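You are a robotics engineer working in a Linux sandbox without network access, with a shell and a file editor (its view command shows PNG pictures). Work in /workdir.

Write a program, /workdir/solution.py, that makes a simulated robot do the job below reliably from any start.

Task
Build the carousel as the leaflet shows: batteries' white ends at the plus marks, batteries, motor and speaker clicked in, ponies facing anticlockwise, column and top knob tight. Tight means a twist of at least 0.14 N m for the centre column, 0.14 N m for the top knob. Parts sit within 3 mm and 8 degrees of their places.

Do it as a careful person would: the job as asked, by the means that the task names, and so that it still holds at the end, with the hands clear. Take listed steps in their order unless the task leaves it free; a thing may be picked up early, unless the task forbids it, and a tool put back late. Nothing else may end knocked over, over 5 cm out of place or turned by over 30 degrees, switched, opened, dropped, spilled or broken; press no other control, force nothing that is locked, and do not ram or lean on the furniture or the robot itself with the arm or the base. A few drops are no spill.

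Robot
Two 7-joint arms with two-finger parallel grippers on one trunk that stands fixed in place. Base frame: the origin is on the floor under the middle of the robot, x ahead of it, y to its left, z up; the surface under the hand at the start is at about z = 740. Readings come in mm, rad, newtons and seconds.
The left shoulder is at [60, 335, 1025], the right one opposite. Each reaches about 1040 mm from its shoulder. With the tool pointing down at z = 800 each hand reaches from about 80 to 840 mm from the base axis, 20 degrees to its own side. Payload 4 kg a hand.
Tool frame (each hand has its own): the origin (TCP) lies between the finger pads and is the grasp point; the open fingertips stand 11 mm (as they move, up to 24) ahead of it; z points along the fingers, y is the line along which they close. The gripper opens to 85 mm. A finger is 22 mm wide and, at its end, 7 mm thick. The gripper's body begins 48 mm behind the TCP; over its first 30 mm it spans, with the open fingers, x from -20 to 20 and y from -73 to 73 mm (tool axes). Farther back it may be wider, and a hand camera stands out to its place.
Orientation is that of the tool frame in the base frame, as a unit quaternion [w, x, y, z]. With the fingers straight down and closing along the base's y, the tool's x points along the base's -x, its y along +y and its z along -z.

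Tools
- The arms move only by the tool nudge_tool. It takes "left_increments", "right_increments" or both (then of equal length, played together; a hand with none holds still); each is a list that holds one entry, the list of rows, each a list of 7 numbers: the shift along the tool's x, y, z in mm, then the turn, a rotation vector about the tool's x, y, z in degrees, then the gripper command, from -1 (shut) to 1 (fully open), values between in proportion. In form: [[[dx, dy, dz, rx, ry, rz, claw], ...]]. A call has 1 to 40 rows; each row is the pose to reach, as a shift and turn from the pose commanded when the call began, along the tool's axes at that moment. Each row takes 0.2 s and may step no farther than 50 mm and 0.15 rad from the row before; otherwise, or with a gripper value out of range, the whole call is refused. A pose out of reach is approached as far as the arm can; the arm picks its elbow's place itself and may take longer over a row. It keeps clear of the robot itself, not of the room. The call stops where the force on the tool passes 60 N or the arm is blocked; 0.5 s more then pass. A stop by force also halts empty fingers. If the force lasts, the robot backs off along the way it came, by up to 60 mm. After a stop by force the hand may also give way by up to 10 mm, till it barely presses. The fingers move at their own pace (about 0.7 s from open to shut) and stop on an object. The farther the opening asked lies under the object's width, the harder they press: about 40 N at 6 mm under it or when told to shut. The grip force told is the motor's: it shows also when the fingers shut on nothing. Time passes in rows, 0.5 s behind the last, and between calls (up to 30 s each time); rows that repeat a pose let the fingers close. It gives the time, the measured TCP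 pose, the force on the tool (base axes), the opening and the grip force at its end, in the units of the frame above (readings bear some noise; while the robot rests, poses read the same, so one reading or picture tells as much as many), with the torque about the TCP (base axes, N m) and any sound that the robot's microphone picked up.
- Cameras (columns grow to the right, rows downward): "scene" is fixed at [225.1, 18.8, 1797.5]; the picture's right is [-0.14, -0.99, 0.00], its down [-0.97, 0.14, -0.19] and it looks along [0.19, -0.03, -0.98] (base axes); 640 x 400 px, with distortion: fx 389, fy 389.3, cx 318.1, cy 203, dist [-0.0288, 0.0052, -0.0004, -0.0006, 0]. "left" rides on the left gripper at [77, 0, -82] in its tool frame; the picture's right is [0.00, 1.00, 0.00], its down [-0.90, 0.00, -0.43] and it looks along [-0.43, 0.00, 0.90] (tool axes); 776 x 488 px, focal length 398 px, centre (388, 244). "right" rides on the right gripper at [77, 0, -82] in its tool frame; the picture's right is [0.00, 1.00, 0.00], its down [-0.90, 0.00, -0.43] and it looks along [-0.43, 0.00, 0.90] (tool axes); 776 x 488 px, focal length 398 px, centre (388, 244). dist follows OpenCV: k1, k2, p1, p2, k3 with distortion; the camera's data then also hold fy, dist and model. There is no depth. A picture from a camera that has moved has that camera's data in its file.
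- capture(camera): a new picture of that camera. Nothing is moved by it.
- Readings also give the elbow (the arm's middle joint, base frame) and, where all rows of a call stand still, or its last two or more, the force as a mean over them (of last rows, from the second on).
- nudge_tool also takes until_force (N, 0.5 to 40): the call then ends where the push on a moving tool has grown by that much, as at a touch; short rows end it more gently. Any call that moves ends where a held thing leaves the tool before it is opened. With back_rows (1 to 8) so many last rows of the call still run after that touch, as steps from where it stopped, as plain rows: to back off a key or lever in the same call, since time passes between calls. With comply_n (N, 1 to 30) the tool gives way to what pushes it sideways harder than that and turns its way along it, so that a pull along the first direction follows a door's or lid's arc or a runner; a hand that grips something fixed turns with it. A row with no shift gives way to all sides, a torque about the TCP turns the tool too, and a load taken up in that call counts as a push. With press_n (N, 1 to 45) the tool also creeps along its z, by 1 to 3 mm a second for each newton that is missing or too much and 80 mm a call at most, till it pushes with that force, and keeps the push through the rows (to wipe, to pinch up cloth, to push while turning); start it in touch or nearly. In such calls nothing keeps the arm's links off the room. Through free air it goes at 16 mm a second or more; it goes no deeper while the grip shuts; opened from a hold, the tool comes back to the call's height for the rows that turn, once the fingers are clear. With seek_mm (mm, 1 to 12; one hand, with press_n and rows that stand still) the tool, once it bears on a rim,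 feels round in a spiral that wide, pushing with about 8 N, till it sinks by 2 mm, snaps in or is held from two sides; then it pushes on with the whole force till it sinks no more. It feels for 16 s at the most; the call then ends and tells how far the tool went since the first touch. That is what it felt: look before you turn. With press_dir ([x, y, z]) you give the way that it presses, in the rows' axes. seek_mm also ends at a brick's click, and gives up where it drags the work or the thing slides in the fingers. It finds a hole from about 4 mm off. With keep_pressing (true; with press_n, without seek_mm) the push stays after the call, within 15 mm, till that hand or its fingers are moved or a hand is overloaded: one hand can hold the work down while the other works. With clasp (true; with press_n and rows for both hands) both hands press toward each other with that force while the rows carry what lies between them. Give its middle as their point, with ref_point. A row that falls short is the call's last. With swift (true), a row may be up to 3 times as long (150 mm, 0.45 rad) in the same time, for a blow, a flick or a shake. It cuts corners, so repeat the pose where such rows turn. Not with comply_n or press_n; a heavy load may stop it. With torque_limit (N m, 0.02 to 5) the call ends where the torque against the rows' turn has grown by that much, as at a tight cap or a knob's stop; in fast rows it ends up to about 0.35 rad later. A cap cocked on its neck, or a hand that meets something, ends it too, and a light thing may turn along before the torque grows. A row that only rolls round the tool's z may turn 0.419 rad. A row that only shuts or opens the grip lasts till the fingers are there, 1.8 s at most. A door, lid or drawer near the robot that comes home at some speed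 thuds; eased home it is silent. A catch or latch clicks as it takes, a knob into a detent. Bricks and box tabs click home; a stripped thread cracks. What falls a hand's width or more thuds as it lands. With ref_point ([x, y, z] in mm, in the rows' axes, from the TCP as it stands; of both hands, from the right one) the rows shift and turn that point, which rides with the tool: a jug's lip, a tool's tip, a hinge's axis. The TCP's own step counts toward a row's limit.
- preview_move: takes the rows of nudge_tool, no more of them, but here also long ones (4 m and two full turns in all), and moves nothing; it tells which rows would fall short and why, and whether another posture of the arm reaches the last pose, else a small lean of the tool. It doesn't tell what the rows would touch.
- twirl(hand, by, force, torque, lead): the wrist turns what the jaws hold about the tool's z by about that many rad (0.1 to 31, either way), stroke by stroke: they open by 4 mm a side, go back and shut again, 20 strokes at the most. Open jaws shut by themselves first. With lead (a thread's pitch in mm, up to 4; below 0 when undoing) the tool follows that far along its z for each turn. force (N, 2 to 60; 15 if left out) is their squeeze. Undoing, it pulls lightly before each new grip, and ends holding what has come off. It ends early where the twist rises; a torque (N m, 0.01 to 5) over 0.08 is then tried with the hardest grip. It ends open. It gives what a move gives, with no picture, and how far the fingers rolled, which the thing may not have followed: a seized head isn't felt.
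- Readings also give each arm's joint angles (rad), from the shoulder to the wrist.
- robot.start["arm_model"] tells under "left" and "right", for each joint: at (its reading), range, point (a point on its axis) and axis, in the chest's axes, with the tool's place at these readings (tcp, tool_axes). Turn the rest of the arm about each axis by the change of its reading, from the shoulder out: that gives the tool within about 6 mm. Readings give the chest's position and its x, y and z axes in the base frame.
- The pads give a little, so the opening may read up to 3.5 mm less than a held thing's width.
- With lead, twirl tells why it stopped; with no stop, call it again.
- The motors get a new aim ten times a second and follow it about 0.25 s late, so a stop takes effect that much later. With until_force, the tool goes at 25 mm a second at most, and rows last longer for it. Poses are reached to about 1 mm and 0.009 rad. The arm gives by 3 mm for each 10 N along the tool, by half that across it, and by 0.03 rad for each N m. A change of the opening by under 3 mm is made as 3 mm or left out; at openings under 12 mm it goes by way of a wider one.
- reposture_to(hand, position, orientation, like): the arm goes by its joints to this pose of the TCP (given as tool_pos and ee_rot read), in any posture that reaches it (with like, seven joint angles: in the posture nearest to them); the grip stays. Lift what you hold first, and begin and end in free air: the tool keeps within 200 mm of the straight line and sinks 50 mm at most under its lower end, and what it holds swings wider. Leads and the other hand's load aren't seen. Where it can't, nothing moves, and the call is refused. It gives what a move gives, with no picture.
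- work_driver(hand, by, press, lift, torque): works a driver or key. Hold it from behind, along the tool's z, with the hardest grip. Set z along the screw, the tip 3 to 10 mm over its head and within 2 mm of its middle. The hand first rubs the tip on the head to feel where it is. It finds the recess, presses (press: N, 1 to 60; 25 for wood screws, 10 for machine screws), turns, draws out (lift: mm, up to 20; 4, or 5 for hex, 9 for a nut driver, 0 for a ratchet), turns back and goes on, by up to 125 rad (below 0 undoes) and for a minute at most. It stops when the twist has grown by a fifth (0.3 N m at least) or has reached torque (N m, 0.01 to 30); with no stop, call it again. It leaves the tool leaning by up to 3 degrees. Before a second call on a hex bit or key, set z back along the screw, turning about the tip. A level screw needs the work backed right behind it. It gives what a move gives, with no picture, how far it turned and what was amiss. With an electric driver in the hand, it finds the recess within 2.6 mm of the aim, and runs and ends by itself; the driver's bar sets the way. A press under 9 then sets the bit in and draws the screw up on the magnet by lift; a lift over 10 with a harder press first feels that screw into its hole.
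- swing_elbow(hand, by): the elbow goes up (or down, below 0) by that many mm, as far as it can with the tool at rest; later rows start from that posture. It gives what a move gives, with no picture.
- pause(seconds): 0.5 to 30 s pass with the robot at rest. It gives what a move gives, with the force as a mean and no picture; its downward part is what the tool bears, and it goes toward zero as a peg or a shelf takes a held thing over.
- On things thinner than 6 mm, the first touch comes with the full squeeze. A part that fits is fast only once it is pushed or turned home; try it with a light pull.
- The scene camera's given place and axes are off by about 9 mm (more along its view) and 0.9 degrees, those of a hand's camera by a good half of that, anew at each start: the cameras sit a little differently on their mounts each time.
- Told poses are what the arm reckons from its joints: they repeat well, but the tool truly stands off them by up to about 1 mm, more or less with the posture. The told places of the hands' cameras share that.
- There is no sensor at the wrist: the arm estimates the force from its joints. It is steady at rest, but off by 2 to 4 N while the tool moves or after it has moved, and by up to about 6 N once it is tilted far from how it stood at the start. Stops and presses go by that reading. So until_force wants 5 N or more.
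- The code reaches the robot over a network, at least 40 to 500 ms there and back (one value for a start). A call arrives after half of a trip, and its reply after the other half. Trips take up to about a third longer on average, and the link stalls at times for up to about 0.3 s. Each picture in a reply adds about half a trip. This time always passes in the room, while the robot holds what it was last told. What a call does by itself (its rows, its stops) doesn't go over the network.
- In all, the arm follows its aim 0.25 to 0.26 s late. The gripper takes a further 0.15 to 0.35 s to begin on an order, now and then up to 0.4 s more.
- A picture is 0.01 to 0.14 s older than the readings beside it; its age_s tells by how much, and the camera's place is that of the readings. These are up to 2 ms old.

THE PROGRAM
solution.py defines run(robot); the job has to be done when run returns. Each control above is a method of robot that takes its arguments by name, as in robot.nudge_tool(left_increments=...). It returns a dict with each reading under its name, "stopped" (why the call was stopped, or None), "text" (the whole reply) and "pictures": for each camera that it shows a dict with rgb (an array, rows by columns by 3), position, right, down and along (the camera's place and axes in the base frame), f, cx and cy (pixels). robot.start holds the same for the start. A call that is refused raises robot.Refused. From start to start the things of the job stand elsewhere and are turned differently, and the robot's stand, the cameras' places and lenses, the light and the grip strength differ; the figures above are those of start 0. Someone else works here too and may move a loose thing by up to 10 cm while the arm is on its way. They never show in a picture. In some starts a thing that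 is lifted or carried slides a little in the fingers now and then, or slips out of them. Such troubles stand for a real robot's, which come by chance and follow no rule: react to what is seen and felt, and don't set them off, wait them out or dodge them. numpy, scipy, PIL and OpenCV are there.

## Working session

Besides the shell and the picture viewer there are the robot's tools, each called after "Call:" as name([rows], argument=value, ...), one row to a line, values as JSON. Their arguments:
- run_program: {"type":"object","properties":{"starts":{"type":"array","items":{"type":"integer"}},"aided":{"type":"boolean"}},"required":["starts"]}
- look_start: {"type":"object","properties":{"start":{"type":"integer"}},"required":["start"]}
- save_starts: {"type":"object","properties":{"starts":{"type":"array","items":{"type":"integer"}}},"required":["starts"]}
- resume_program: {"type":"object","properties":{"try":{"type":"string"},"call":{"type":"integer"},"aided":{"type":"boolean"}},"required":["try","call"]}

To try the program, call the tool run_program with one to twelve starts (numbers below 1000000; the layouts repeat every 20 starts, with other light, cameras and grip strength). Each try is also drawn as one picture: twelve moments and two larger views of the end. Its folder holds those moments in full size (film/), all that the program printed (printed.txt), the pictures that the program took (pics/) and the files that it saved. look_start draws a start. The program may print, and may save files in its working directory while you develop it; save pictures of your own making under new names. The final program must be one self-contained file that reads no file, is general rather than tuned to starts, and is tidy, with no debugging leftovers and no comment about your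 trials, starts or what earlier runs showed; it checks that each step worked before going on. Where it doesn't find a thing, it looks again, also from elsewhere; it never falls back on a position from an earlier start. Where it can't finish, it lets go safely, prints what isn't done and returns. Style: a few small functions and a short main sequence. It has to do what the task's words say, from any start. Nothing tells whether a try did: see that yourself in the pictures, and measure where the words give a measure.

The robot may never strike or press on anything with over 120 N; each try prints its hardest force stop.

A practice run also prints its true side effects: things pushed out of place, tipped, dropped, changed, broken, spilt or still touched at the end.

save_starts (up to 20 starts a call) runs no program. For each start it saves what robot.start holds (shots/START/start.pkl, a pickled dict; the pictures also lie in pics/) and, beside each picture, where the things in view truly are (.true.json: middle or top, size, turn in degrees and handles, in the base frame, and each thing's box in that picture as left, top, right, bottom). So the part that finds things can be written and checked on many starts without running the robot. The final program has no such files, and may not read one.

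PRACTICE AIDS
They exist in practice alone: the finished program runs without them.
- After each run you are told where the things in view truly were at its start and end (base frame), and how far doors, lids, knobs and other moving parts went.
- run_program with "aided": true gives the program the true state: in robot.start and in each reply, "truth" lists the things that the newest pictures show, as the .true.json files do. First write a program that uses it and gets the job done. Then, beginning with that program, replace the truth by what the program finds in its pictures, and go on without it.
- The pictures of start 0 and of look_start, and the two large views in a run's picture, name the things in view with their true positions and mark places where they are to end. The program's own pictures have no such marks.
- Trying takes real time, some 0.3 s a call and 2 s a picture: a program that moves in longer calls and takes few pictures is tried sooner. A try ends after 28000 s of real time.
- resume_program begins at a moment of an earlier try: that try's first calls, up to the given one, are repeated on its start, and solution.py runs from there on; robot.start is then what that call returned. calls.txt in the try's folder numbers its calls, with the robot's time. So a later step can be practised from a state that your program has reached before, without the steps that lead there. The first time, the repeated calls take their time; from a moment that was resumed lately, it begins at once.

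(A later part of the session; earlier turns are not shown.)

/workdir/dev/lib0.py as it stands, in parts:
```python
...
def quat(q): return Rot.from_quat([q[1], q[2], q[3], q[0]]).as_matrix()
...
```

Call:
run_program(starts=[0], aided=true)

```text
start 0: the program ran to its end; ended at 62 s after 43 calls; force stops 0; side effects: ca rest was pushed out of place; picture: runs/002_start0/film.png
truly, at the start (base frame, mm): carousel base middle [552.0, -60.0, 768.0], turned -90.0 degrees; crown gear middle [448.0, -318.0, 748.0], turned -99.0 degrees; turntable middle [569.0, 299.0, 748.0], turned 47.0 degrees; pony middle [342.0, 152.0, 787.0], turned -90.0 degrees; pony middle [342.0, 86.0, 787.0], turned -90.0 degrees; pony middle [341.0, 20.0, 787.0], turned -90.0 degrees; pony middle [392.0, 152.0, 787.0], turned -90.0 degrees; pony middle [392.0, 86.0, 787.0], turned -90.0 degrees; pony middle [391.0, 20.0, 787.0], turned -90.0 degrees; striped canopy middle [635.0, -257.0, 760.0], turned 4.0 degrees; collar middle [522.0, -263.0, 744.0], turned -144.0 degrees; battery middle [472.0, -379.0, 747.0], turned 91.0 degrees; battery middle [478.0, -187.0, 747.0], turned 169.0 degrees; carousel motor middle [396.0, -77.0, 747.0], turned -140.0 degrees; speaker middle [608.0, 78.0, 746.0], turned 71.0 degrees; centre column middle [655.0, -382.0, 801.0], turned -74.0 degrees
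truly, at the end (base frame, mm): carousel base middle [552.0, -60.0, 768.0], turned -90.0 degrees; crown gear middle [452.0, -327.0, 748.0], turned -85.0 degrees; turntable middle [569.0, 299.0, 748.0], turned 47.0 degrees; pony middle [334.0, 156.0, 787.0], turned -114.0 degrees; pony middle [312.0, 93.0, 787.0], turned -113.0 degrees; pony middle [281.0, 35.0, 787.0], turned -114.0 degrees; pony middle [380.0, 136.0, 787.0], turned -115.0 degrees; pony middle [351.0, 77.0, 787.0], turned -113.0 degrees; pony middle [318.0, 11.0, 789.0], turned -113.0 degrees; striped canopy middle [635.0, -257.0, 760.0], turned 4.0 degrees; collar middle [522.0, -263.0, 744.0], turned -144.0 degrees; battery middle [472.0, -379.0, 747.0], turned 91.0 degrees; battery middle [478.0, -187.0, 747.0], turned 169.0 degrees; carousel motor middle [408.0, -54.0, 747.0], turned -139.0 degrees; speaker middle [608.0, 78.0, 746.0], turned 71.0 degrees; centre column middle [655.0, -382.0, 801.0], turned -74.0 degrees
ched as far as the arm can: row 2 (row 2: joint 4 at its end (1 is at the shoulder); short by 6.0 mm and 0.0 rad)
right joints allow a turn about the tool's z of: [5.585, -0.349]
chest position: [0.1, 0.0, 1024.9]
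chest axes: [[1.0, 0.0, 0.0], [0.0, 1.0, 0.0], [0.0, 0.0, 1.0]]
taken
[{"name": "carousel base", "centre": [552.0, -60.0, 768.0], "size": [160.0, 160.0, 56.0], "yaw": -90.0, "tilt": 0, "foot_top_z": [740.0, 796.0]}, {"name": "crown gear", "centre": [452.0, -327.0, 748.0], "size": [49.0, 49.0, 15.0], "yaw": -85.0, "tilt": 0, "foot_top_z": [740.0, 755.0]}, {"name": "turntable", "centre": [569.0, 299.0, 748.0], "size": [150.0, 150.0, 16.0], "yaw": 47.0, "tilt": 0, "foot_top_z": [740.0, 756.0]}, {"name": "pony", "centre": [334.0, 156.0, 787.0], "size": [48.0, 12.0, 84.0], "yaw": -114.0, "tilt": 0, "foot_top_z": [745.0, 829.0]}, {"name": "pony", "centre": [312.0, 93.0, 787.0], "size": [48.0, 12.0, 84.0], "yaw": -113.0, "tilt": 7, "foot_top_z": [744.0, 829.0]}, {"name": "pony", "centre": [281.0, 35.0, 787.0], "size": [48.0, 12.0, 84.0], "yaw": -114.0, "tilt": 0, "foot_top_z": [745.0, 829.0]}, {"name": "pony", "centre": [380.0, 136.0, 787.0], "size": [48.0, 12.0, 84.0], "yaw": -115.0, "tilt": 0, "foot_top_z": [745.0, 829.0]}, {"name": "pony", "centre": [351.0, 77.0, 787.0], "size": [48.0, 12.0, 84.0], "yaw": -113.0, "tilt": 4, "foot_top_z": [745.0, 829.0]}, {"name": "pony", "centre": [318.0, 11.0, 789.0], "size": [48.0, 12.0, 84.0], "yaw": -113.0, "tilt": 15, "foot_top_z": [742.0, 835.0]}, {"name": "striped canopy", "centre": [635.0, -257.0, 760.0], "size": [151.0, 151.0, 40.0], "yaw": 4.0, "tilt": 0, "foot_top_z": [740.0, 780.0]}, {"name": "collar", "centre": [522.0, -263.0, 744.0], "size": [20.0, 20.0, 8.0], "yaw": -144.0, "tilt": 0, "foot_top_z": [740.0, 748.0]}, {"name": "battery", "centre": [472.0, -379.0, 747.0], "size": [14.0, 50.0, 14.0], "yaw": 91.0, "tilt": 0, "foot_top_z": [740.0, 754.0]}, {"name": "battery", "centre": [478.0, -187.0, 747.0], "size": [14.0, 50.0, 14.0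], "yaw": 169.0, "tilt": 0, "foot_top_z": [740.0, 754.0]}, {"name": "carousel motor", "centre": [408.0, -54.0, 747.0], "size": [20.0, 37.0, 15.0], "yaw": -139.0, "tilt": 0, "foot_top_z": [740.0, 755.0]}, {"name": "speaker", "centre": [608.0, 78.0, 746.0], "size": [28.0, 28.0, 12.0], "yaw": 71.0, "tilt": 0, "foot_top_z": [740.0, 752.0]}, {"name": "centre column", "centre": [655.0, -382.0, 801.0], "size": [22.0, 22.0, 123.0], "yaw": -74.0, "tilt": 0, "foot_top_z": [740.0, 863.0]}]
```

```bash
cd /workdir; ls runs/002_start0 runs/002_start0/pics runs/002_start0/film; cut -c1-600 runs/002_start0/printed.txt; cat runs/002_start0/calls.txt | cut -c1-200
```

```text
runs/002_start0:
calls.txt
film
film.png
pics
printed.txt
solution.py

runs/002_start0/film:
00_0s.png
01_5s.png
02_11s.png
03_17s.png
04_22s.png
05_28s.png
06_35s.png
07_42s.png
08_48s.png
09_55s.png
10_61s.png
11_62s.png

runs/002_start0/pics:
000_left.json
000_left.png
000_right.json
000_right.png
000_scene.json
000_scene.png
003_right.json
003_right.png
006_right.json
006_right.png
008_right.json
008_right.png
011_right.json
011_right.png
015_right.json
015_right.png
017_right.json
017_right.png
020_right.json
020_right.png
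022_right.json
022_right.png
025_right.json
025_right.png
027_right.json
027_right.png
030_right.json
030_right.png
032_right.json
032_right.png
035_right.json
035_right.png
038_right.json
038_right.png
042_left.json
042_left.png
044_left.json
044_left.png
048_left.json
048_left.png
050_left.json
050_left.png
053_left.json
053_left.png
[{"name": "carousel base", "centre": [552.0, -60.0, 768.0], "size": [160.0, 160.0, 56.0], "yaw": -90.0, "tilt": 0, "foot_top_z": [740.0, 796.0]}, {"name": "crown gear", "centre": [448.0, -318.0, 748.0], "size": [49.0, 49.0, 15.0], "yaw": -99.0, "tilt": 0, "foot_top_z": [740.0, 755.0]}, {"name": "turntable", "centre": [569.0, 299.0, 748.0], "size": [150.0, 150.0, 16.0], "yaw": 47.0, "tilt": 0, "foot_top_z": [740.0, 756.0]}, {"name": "pony", "centre": [342.0, 152.0, 787.0], "size": [48.0, 12.0, 84.0], "yaw": -90.0, "tilt": 0, "foot_top_z": [745.0, 829.0]}, {"name": "pony", "centre": [342.0, 86.0
t: 2.8
left_tool_pos: [450.7, 398.8, 1049.7]
left_ee_rot: [0.0, 0.0, 1.0, 0.0]
left_contact_force: [0.3, 0.0, -0.4]
left_moment: [0.06, -0.02, 0.02]
left_grip_width: 85.2
left_grasp_force: 0.0
left_joint angles: [-0.817, 0.332, -0.874, 1.574, 0.258, 1.358, 3.056]
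left_elbow: [144.9, 432.1, 1423.8]
right_tool_pos: [531.1, -332.9, 994.1]
right_ee_rot: [0.001, 0.0, 1.0, 0.0]
right_contact_force: [2.1, 0.1, 2.2]
right_moment: [0.0, 0.37, -0.03]
right_grip_width: 85.2
right_grasp_force: 0.0
right_joint angles: [-0.639, 0.688, -1.147, 1.456, 0.627, 1.398, 2.616]
right_elbow: [265.1, -493.9, 1353.9]
left joints allow a turn about the tool's z of: [0.873, -6.283]
chest position: [0.1, 0.0, 1024.9]
chest axes: [[1.0, 0.0, 0.0], [0.0, 1.0, 0.0], [0.0, 0.0, 1.0]]
dict_keys(['stopped', 'text', 't', 'left_tool_pos', 'left_ee_rot', 'left_contact_force', 'left_moment', 'left_grip_width', 'left_grasp_force', 'left_joint angles', 'left_elbow', 'right_tool_pos', 'right_ee_rot', 'right_contact_force', 'right_moment', 'right_grip_width', 'right_grasp_force', 'right_joint angles', 'right_elbow', "left joints allow a turn about the tool's z of", 'chest position', 'chest axes', 'truth', 'pictures']) []
[ 737.4711404  -180.          900.40631354] [ 737.7 -180.2  900. ]
[ 827.4711404  -180.         1000.40631354] [ 826.8 -180.1 1000.3]
[737.4711404   20.         900.40631354] [737.4  19.2 899.6]
[ 827.4711404    20.         1000.40631354] [777.4  19.2 946.2]
t: 10.9
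left_tool_pos: [450.6, 398.9, 1049.8]
left_ee_rot: [0.0, 0.0, 1.0, 0.0]
left_contact_force: [0.0, 0.3, -0.9]
left_moment: [0.09, -0.06, 0.0]
left_grip_width: 85.2
left_grasp_force: 0.0
left_joint angles: [-0.817, 0.33, -0.874, 1.574, 0.258, 1.356, 3.056]
left_elbow: [145.0, 432.0, 1423.9]
right_tool_pos: [777.4, 19.2, 946.2]
right_ee_rot: [0.175, 0.0, 0.984, 0.001]
right_contact_force: [0.4, -1.0, -1.1]
right_moment: [0.33, 0.11, 0.09]
right_grip_width: 85.2
right_grasp_force: 0.1
right_joint angles: [0.499, 1.269, -0.813, 0.072, 0.979, 1.52, 2.608]
right_elbow: [414.9, -145.0, 1154.0]
right hand out of reach, approached as far as the arm can: row 2 (row 2: joint 4 at its end (1 is at the shoulder); short by 6.0 mm and 0.0 rad)
right joints allow a turn about the tool's z of: [5.585, -0.349]
chest position: [0.1, 0.0, 1024.9]
chest axes: [[1.0, 0.0, 0.0], [0.0, 1.0, 0.0], [0.0, 0.0, 1.0]]
taken
[{"name": "carousel base", "centre": [552.0, -60.0, 768.0], "size": [160.0, 160.0, 56.0], "yaw": -90.0, "tilt": 0, "foot_top_z": [740.0, 796.0]}, {"name": "crown gear", "centre": [452.0, -327.0, 748.0], "size": [49.0, 49.0, 15.0], "yaw": -85.0, "tilt": 0, "foot_top_z": [740.0, 755.0]}, {"name": "turntable", "centre": [569.0, 299.0, 748.0], "size": [150.0, 150.0, 16.0], "yaw": 47.0, "tilt": 0, "foot_top_z": [740.0, 756.0]}, {"name": "pony", "centre": [334.0, 156.0, 787.0], "size": [48.0, 12.0, 84.0], "yaw": -114.0, "tilt": 0, "foot_top_z": [745.0, 829.0]}, {"name": "pony", "centre": [312.0, 93.
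1 2.8 s nudge_tool
2 4.9 s nudge_tool
3 5.0 s capture
4 6.9 s nudge_tool
5 7.0 s capture
6 9.2 s nudge_tool
7 9.4 s capture
8 10.9 s nudge_tool
9 11.1 s capture
10 14.9 s nudge_tool
11 16.7 s nudge_tool
12 16.9 s capture
13 18.5 s nudge_tool
14 18.6 s capture
15 21.8 s nudge_tool
16 21.9 s capture
17 25.9 s nudge_tool
18 26.1 s capture
19 28.4 s nudge_tool
20 28.6 s capture
21 31.7 s nudge_tool
22 31.9 s capture
23 35.1 s nudge_tool
24 35.2 s capture
25 36.6 s nudge_tool
26 36.8 s capture
27 38.4 s nudge_tool
28 39.8 s nudge_tool
29 40.0 s capture
30 42.3 s nudge_tool
31 42.5 s capture
32 45.5 s nudge_tool
33 48.3 s nudge_tool
34 48.5 s capture
35 50.5 s nudge_tool
36 50.6 s capture
37 52.9 s nudge_tool
38 55.2 s nudge_tool
39 55.4 s capture
40 57.4 s nudge_tool
41 57.6 s capture
42 61.2 s nudge_tool
43 61.4 s capture
```

View /workdir/runs/002_start0/film.png

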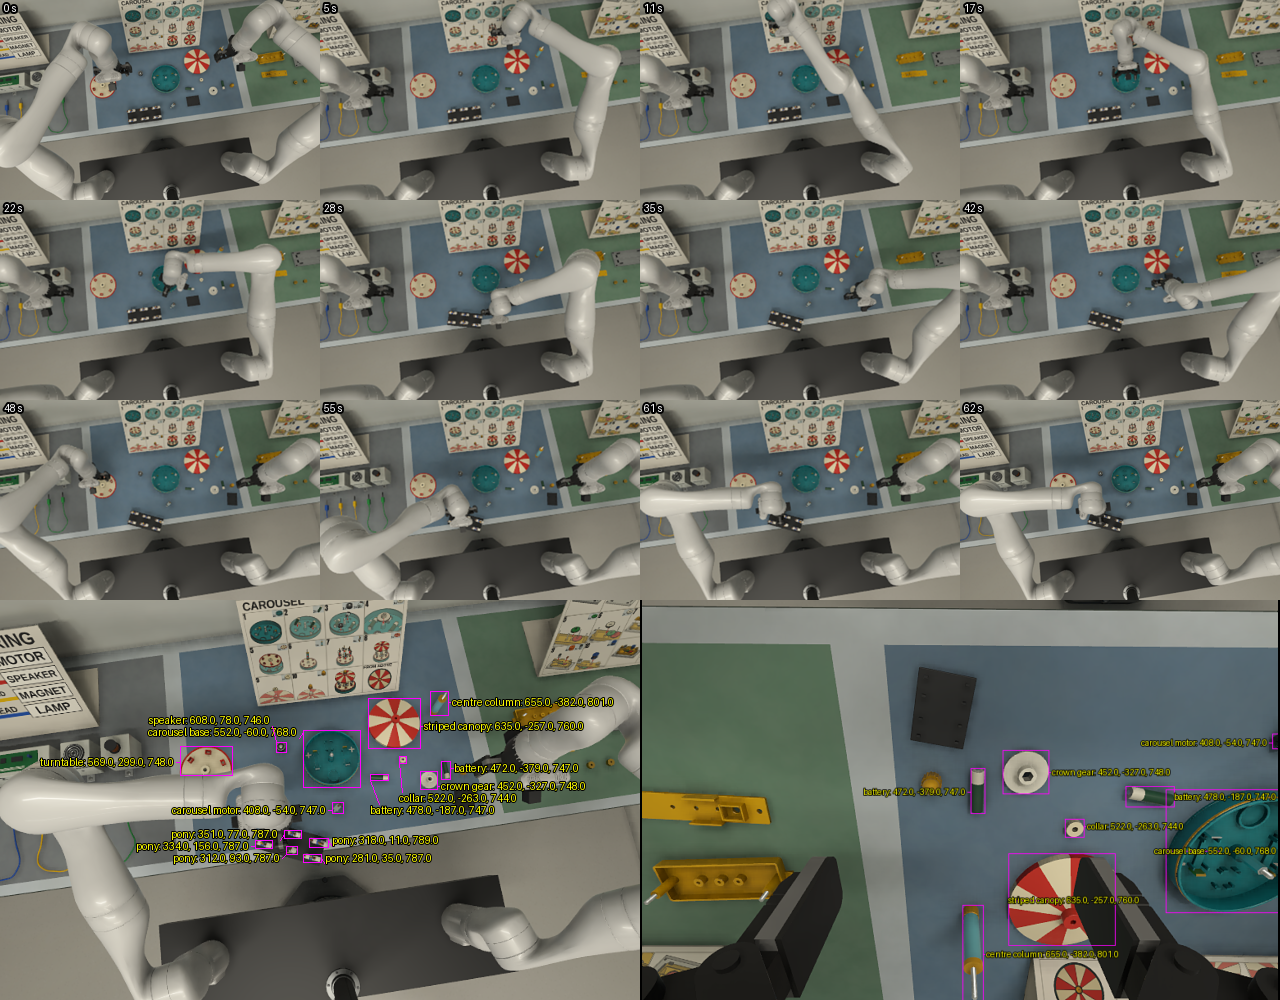

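```bash
cd /workdir/runs/002_start0/pics; python3 -c "
from PIL import Image
for n in ['003','006','008','011']:
    Image.open(f'{n}_right.png').rotate(180).resize((1552,976),Image.LANCZOS).save(f'/tmp/l{n}.png')
"
```

```text
(no output)
```

View /tmp/l011.png

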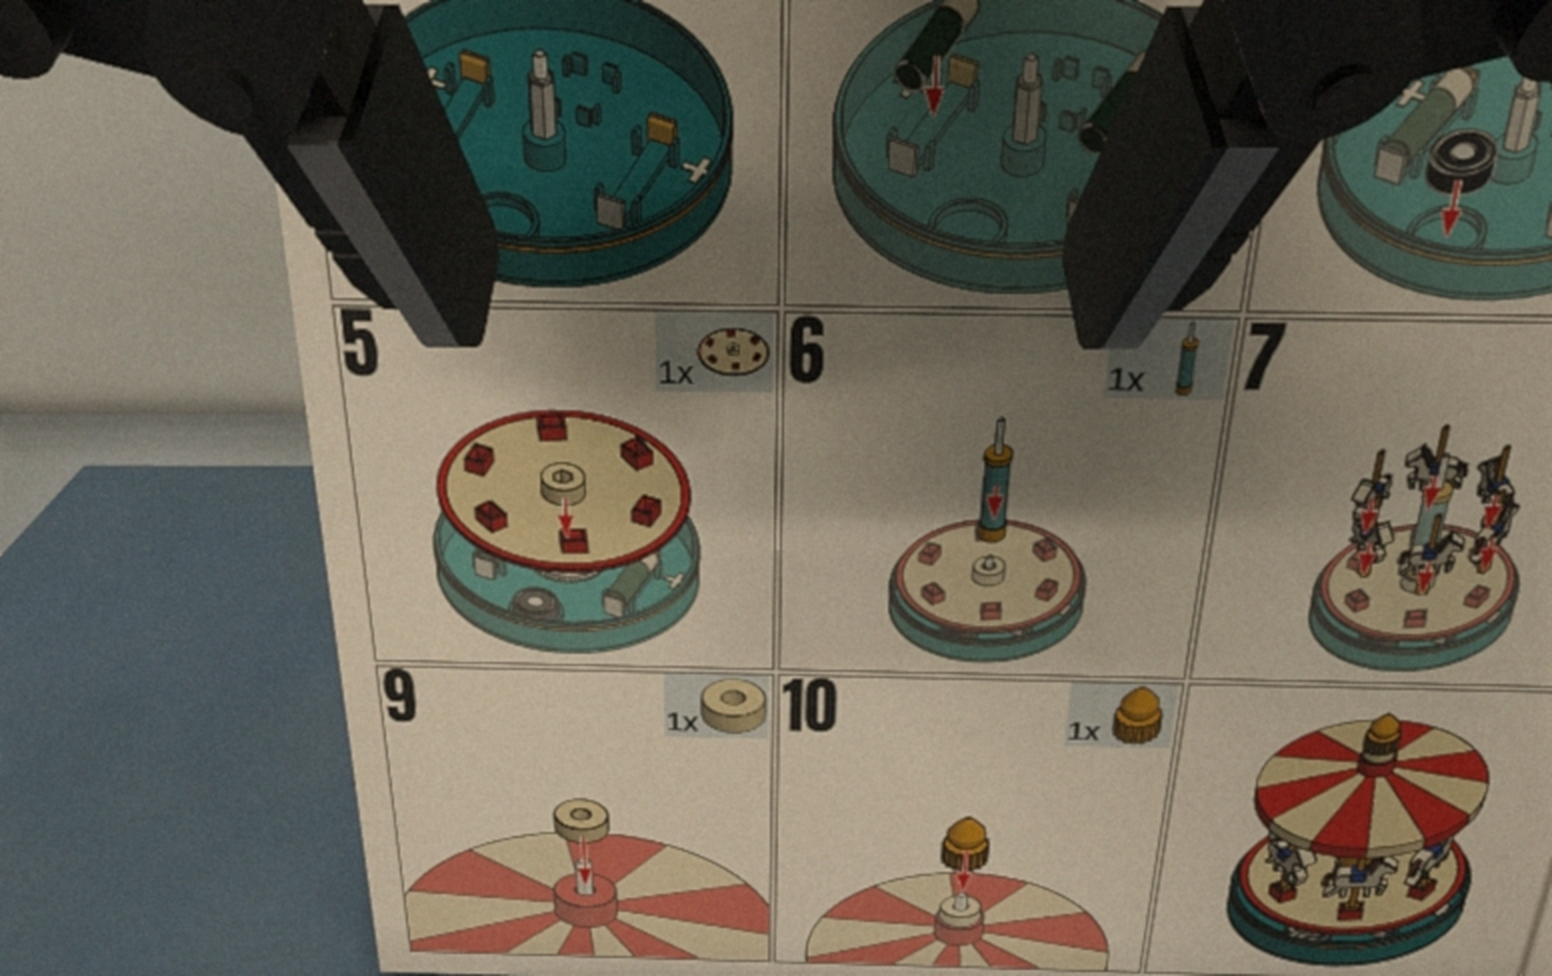

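View /tmp/l006.png

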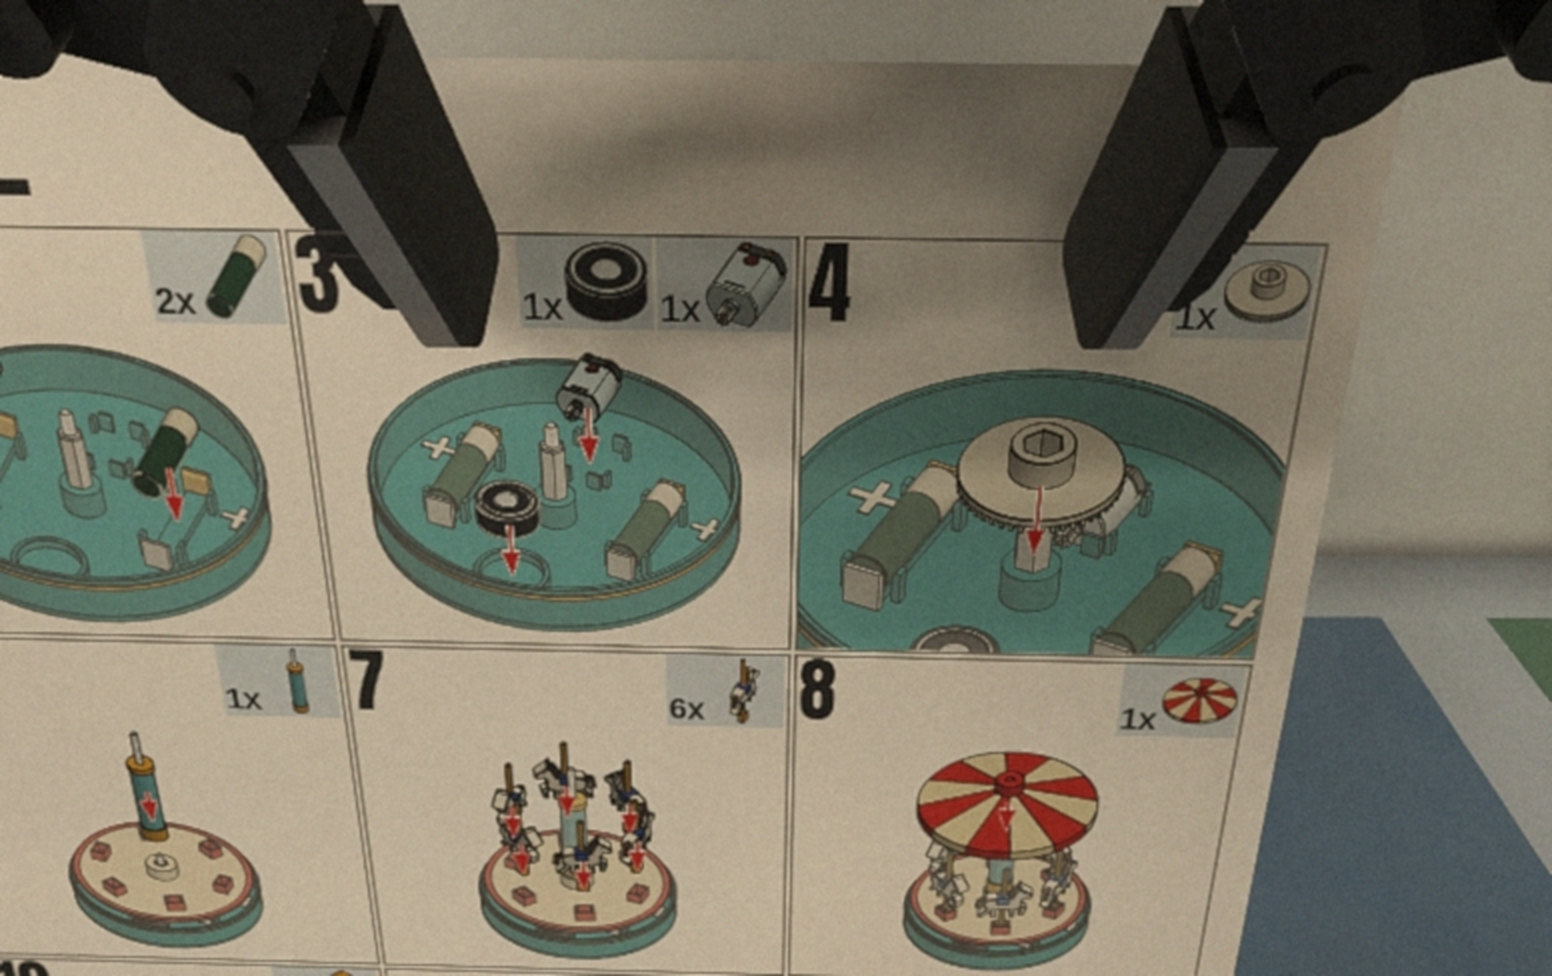

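```bash
cd /workdir/runs/002_start0/pics; cat > /workdir/dev/mont.py <<'EOF'
import sys
from PIL import Image
def mont(files, out, cols=2, crop=None, scale=1, rot=False):
    ims=[Image.open(f).convert('RGB') for f in files]
    if crop: ims=[i.crop(crop) for i in ims]
    if rot: ims=[i.rotate(180) for i in ims]
    ims=[i.resize((int(i.width*scale),int(i.height*scale)),Image.LANCZOS) for i in ims]
    w,h=max(i.width for i in ims),max(i.height for i in ims)
    W=Image.new('RGB',(w*cols,h*((len(ims)+cols-1)//cols)))
    for k,i in enumerate(ims): W.paste(i,(w*(k%cols),h*(k//cols)))
    W.save(out)
EOF
PYTHONPATH=/workdir/dev python3 -c "
from mont import mont
mont([f'{n}_right.png' for n in ['015','017','020','022']],'/tmp/a.png',2,(188,20,588,420),1.8)
mont([f'{n}_right.png' for n in ['025','027','030','032','035','038']],'/tmp/b.png',3,(238,94,538,394),1.7)
mont([f'{n}_left.png' for n in ['042','044','048','050','053']],'/tmp/c.png',3,(188,20,588,420),1.4)
"
```

```text
(no output)
```

View /tmp/a.png

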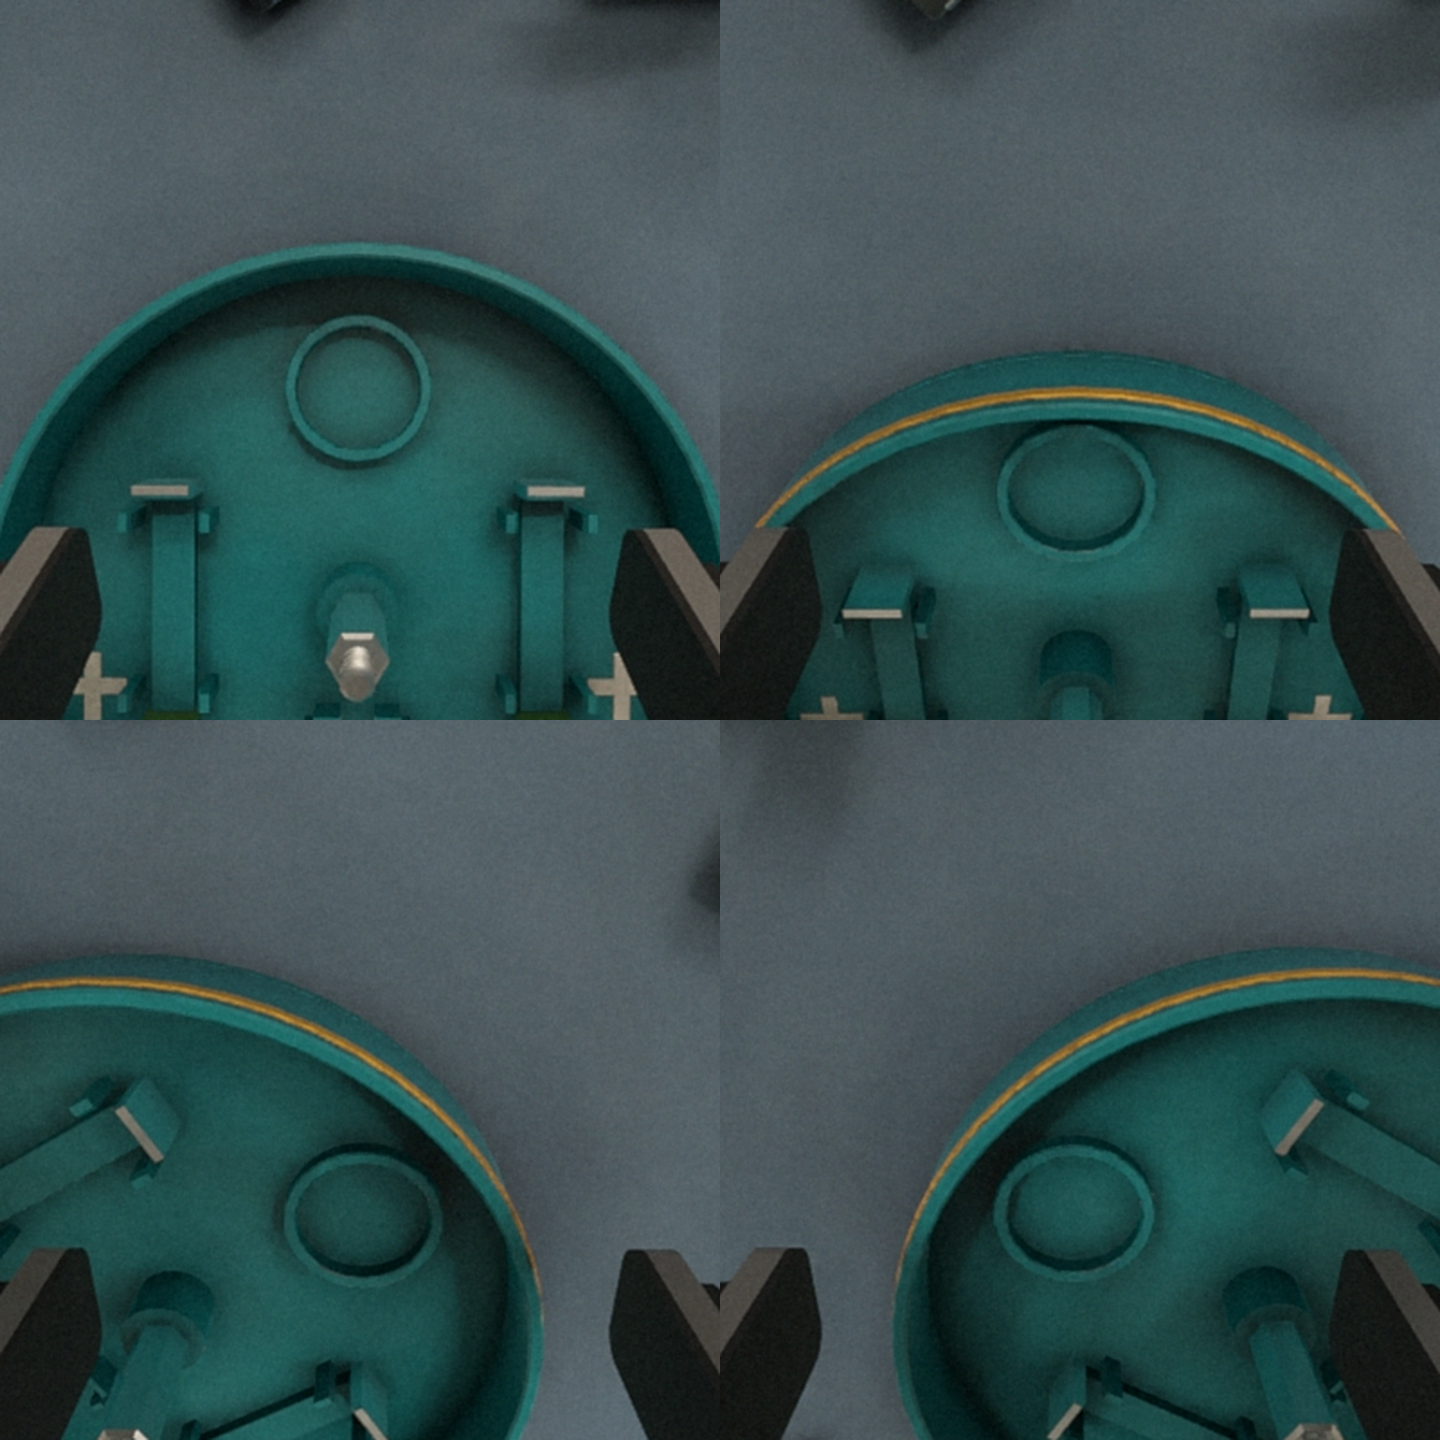

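View /tmp/b.png

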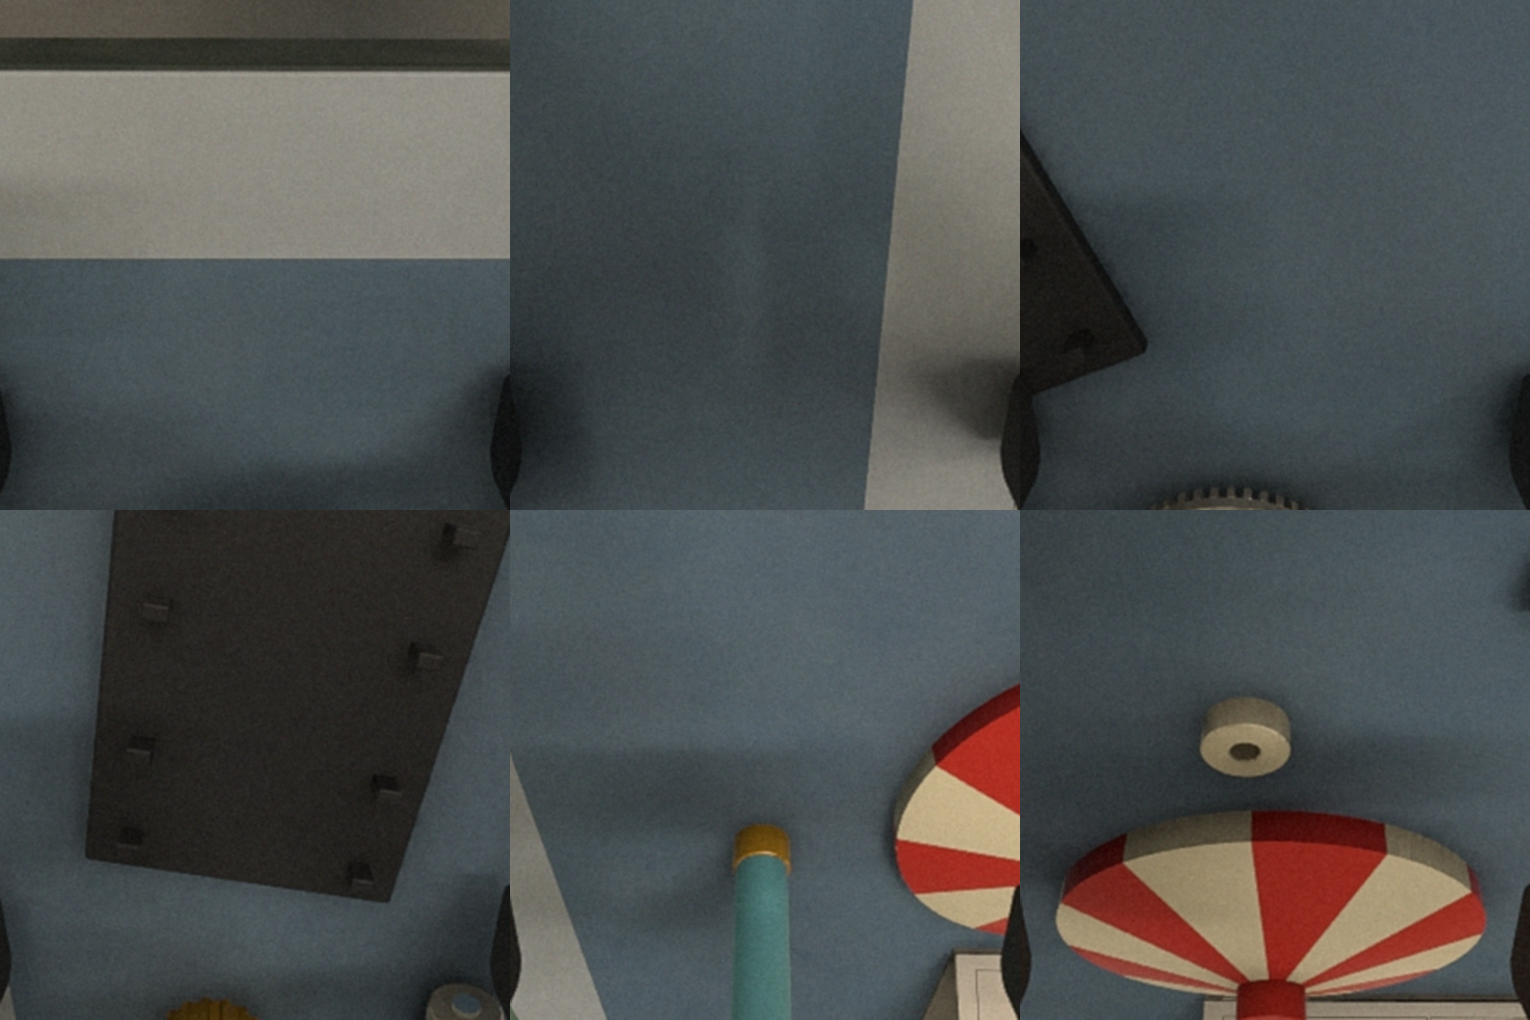

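View /tmp/c.png

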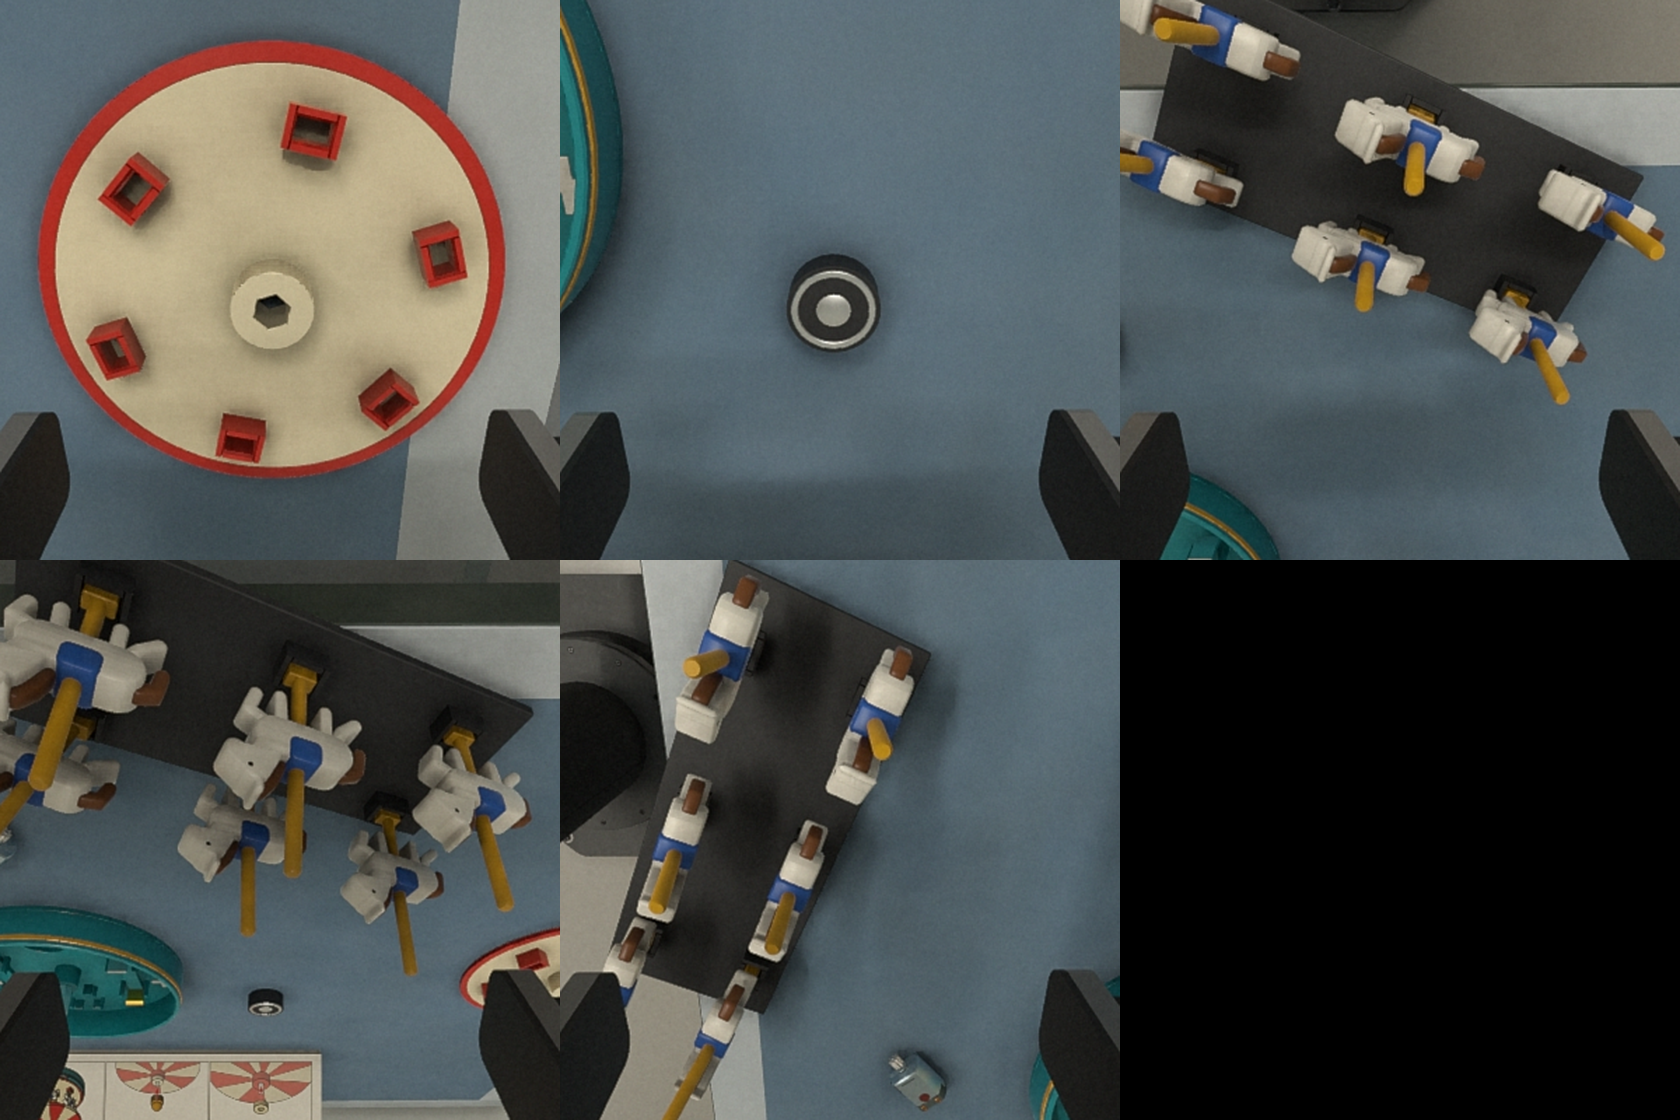

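```bash
cd /workdir; PYTHONPATH=dev python3 -c "
from lib0 import *
np.set_printoptions(precision=3,suppress=True,linewidth=200)
for s in range(20):
    d=pickle.load(open(f'shots/{s}/start.pkl','rb'))
    for h in ['left','right']:
        p=d['pictures'][h]; R=quat(d[h+'_ee_rot'])
        print(s,h,R.T@(p['position']-d[h+'_tool_pos']),R.T@p['along'],R.T@p['right'],p['f'],p['cx'],p['cy'],p.get('dist'),p['rgb'].shape,d[h+'_grip_width'],p['rgb'].reshape(-1,3).mean(0).round())
"; PYTHONPATH=dev python3 -c "
from mont import mont
mont([f'shots/{s}/pics/000_right.png' for s in range(1,20)],'/tmp/a.png',4,None,0.6)"
```

```text
Traceback (most recent call last):
  File "<string>", line 2, in <module>
    from lib0 import *
  File "/workdir/dev/lib0.py", line 1, in <module>
    import numpy as np, cv2, pickle, json
ModuleNotFoundError: No module named 'cv2'
```

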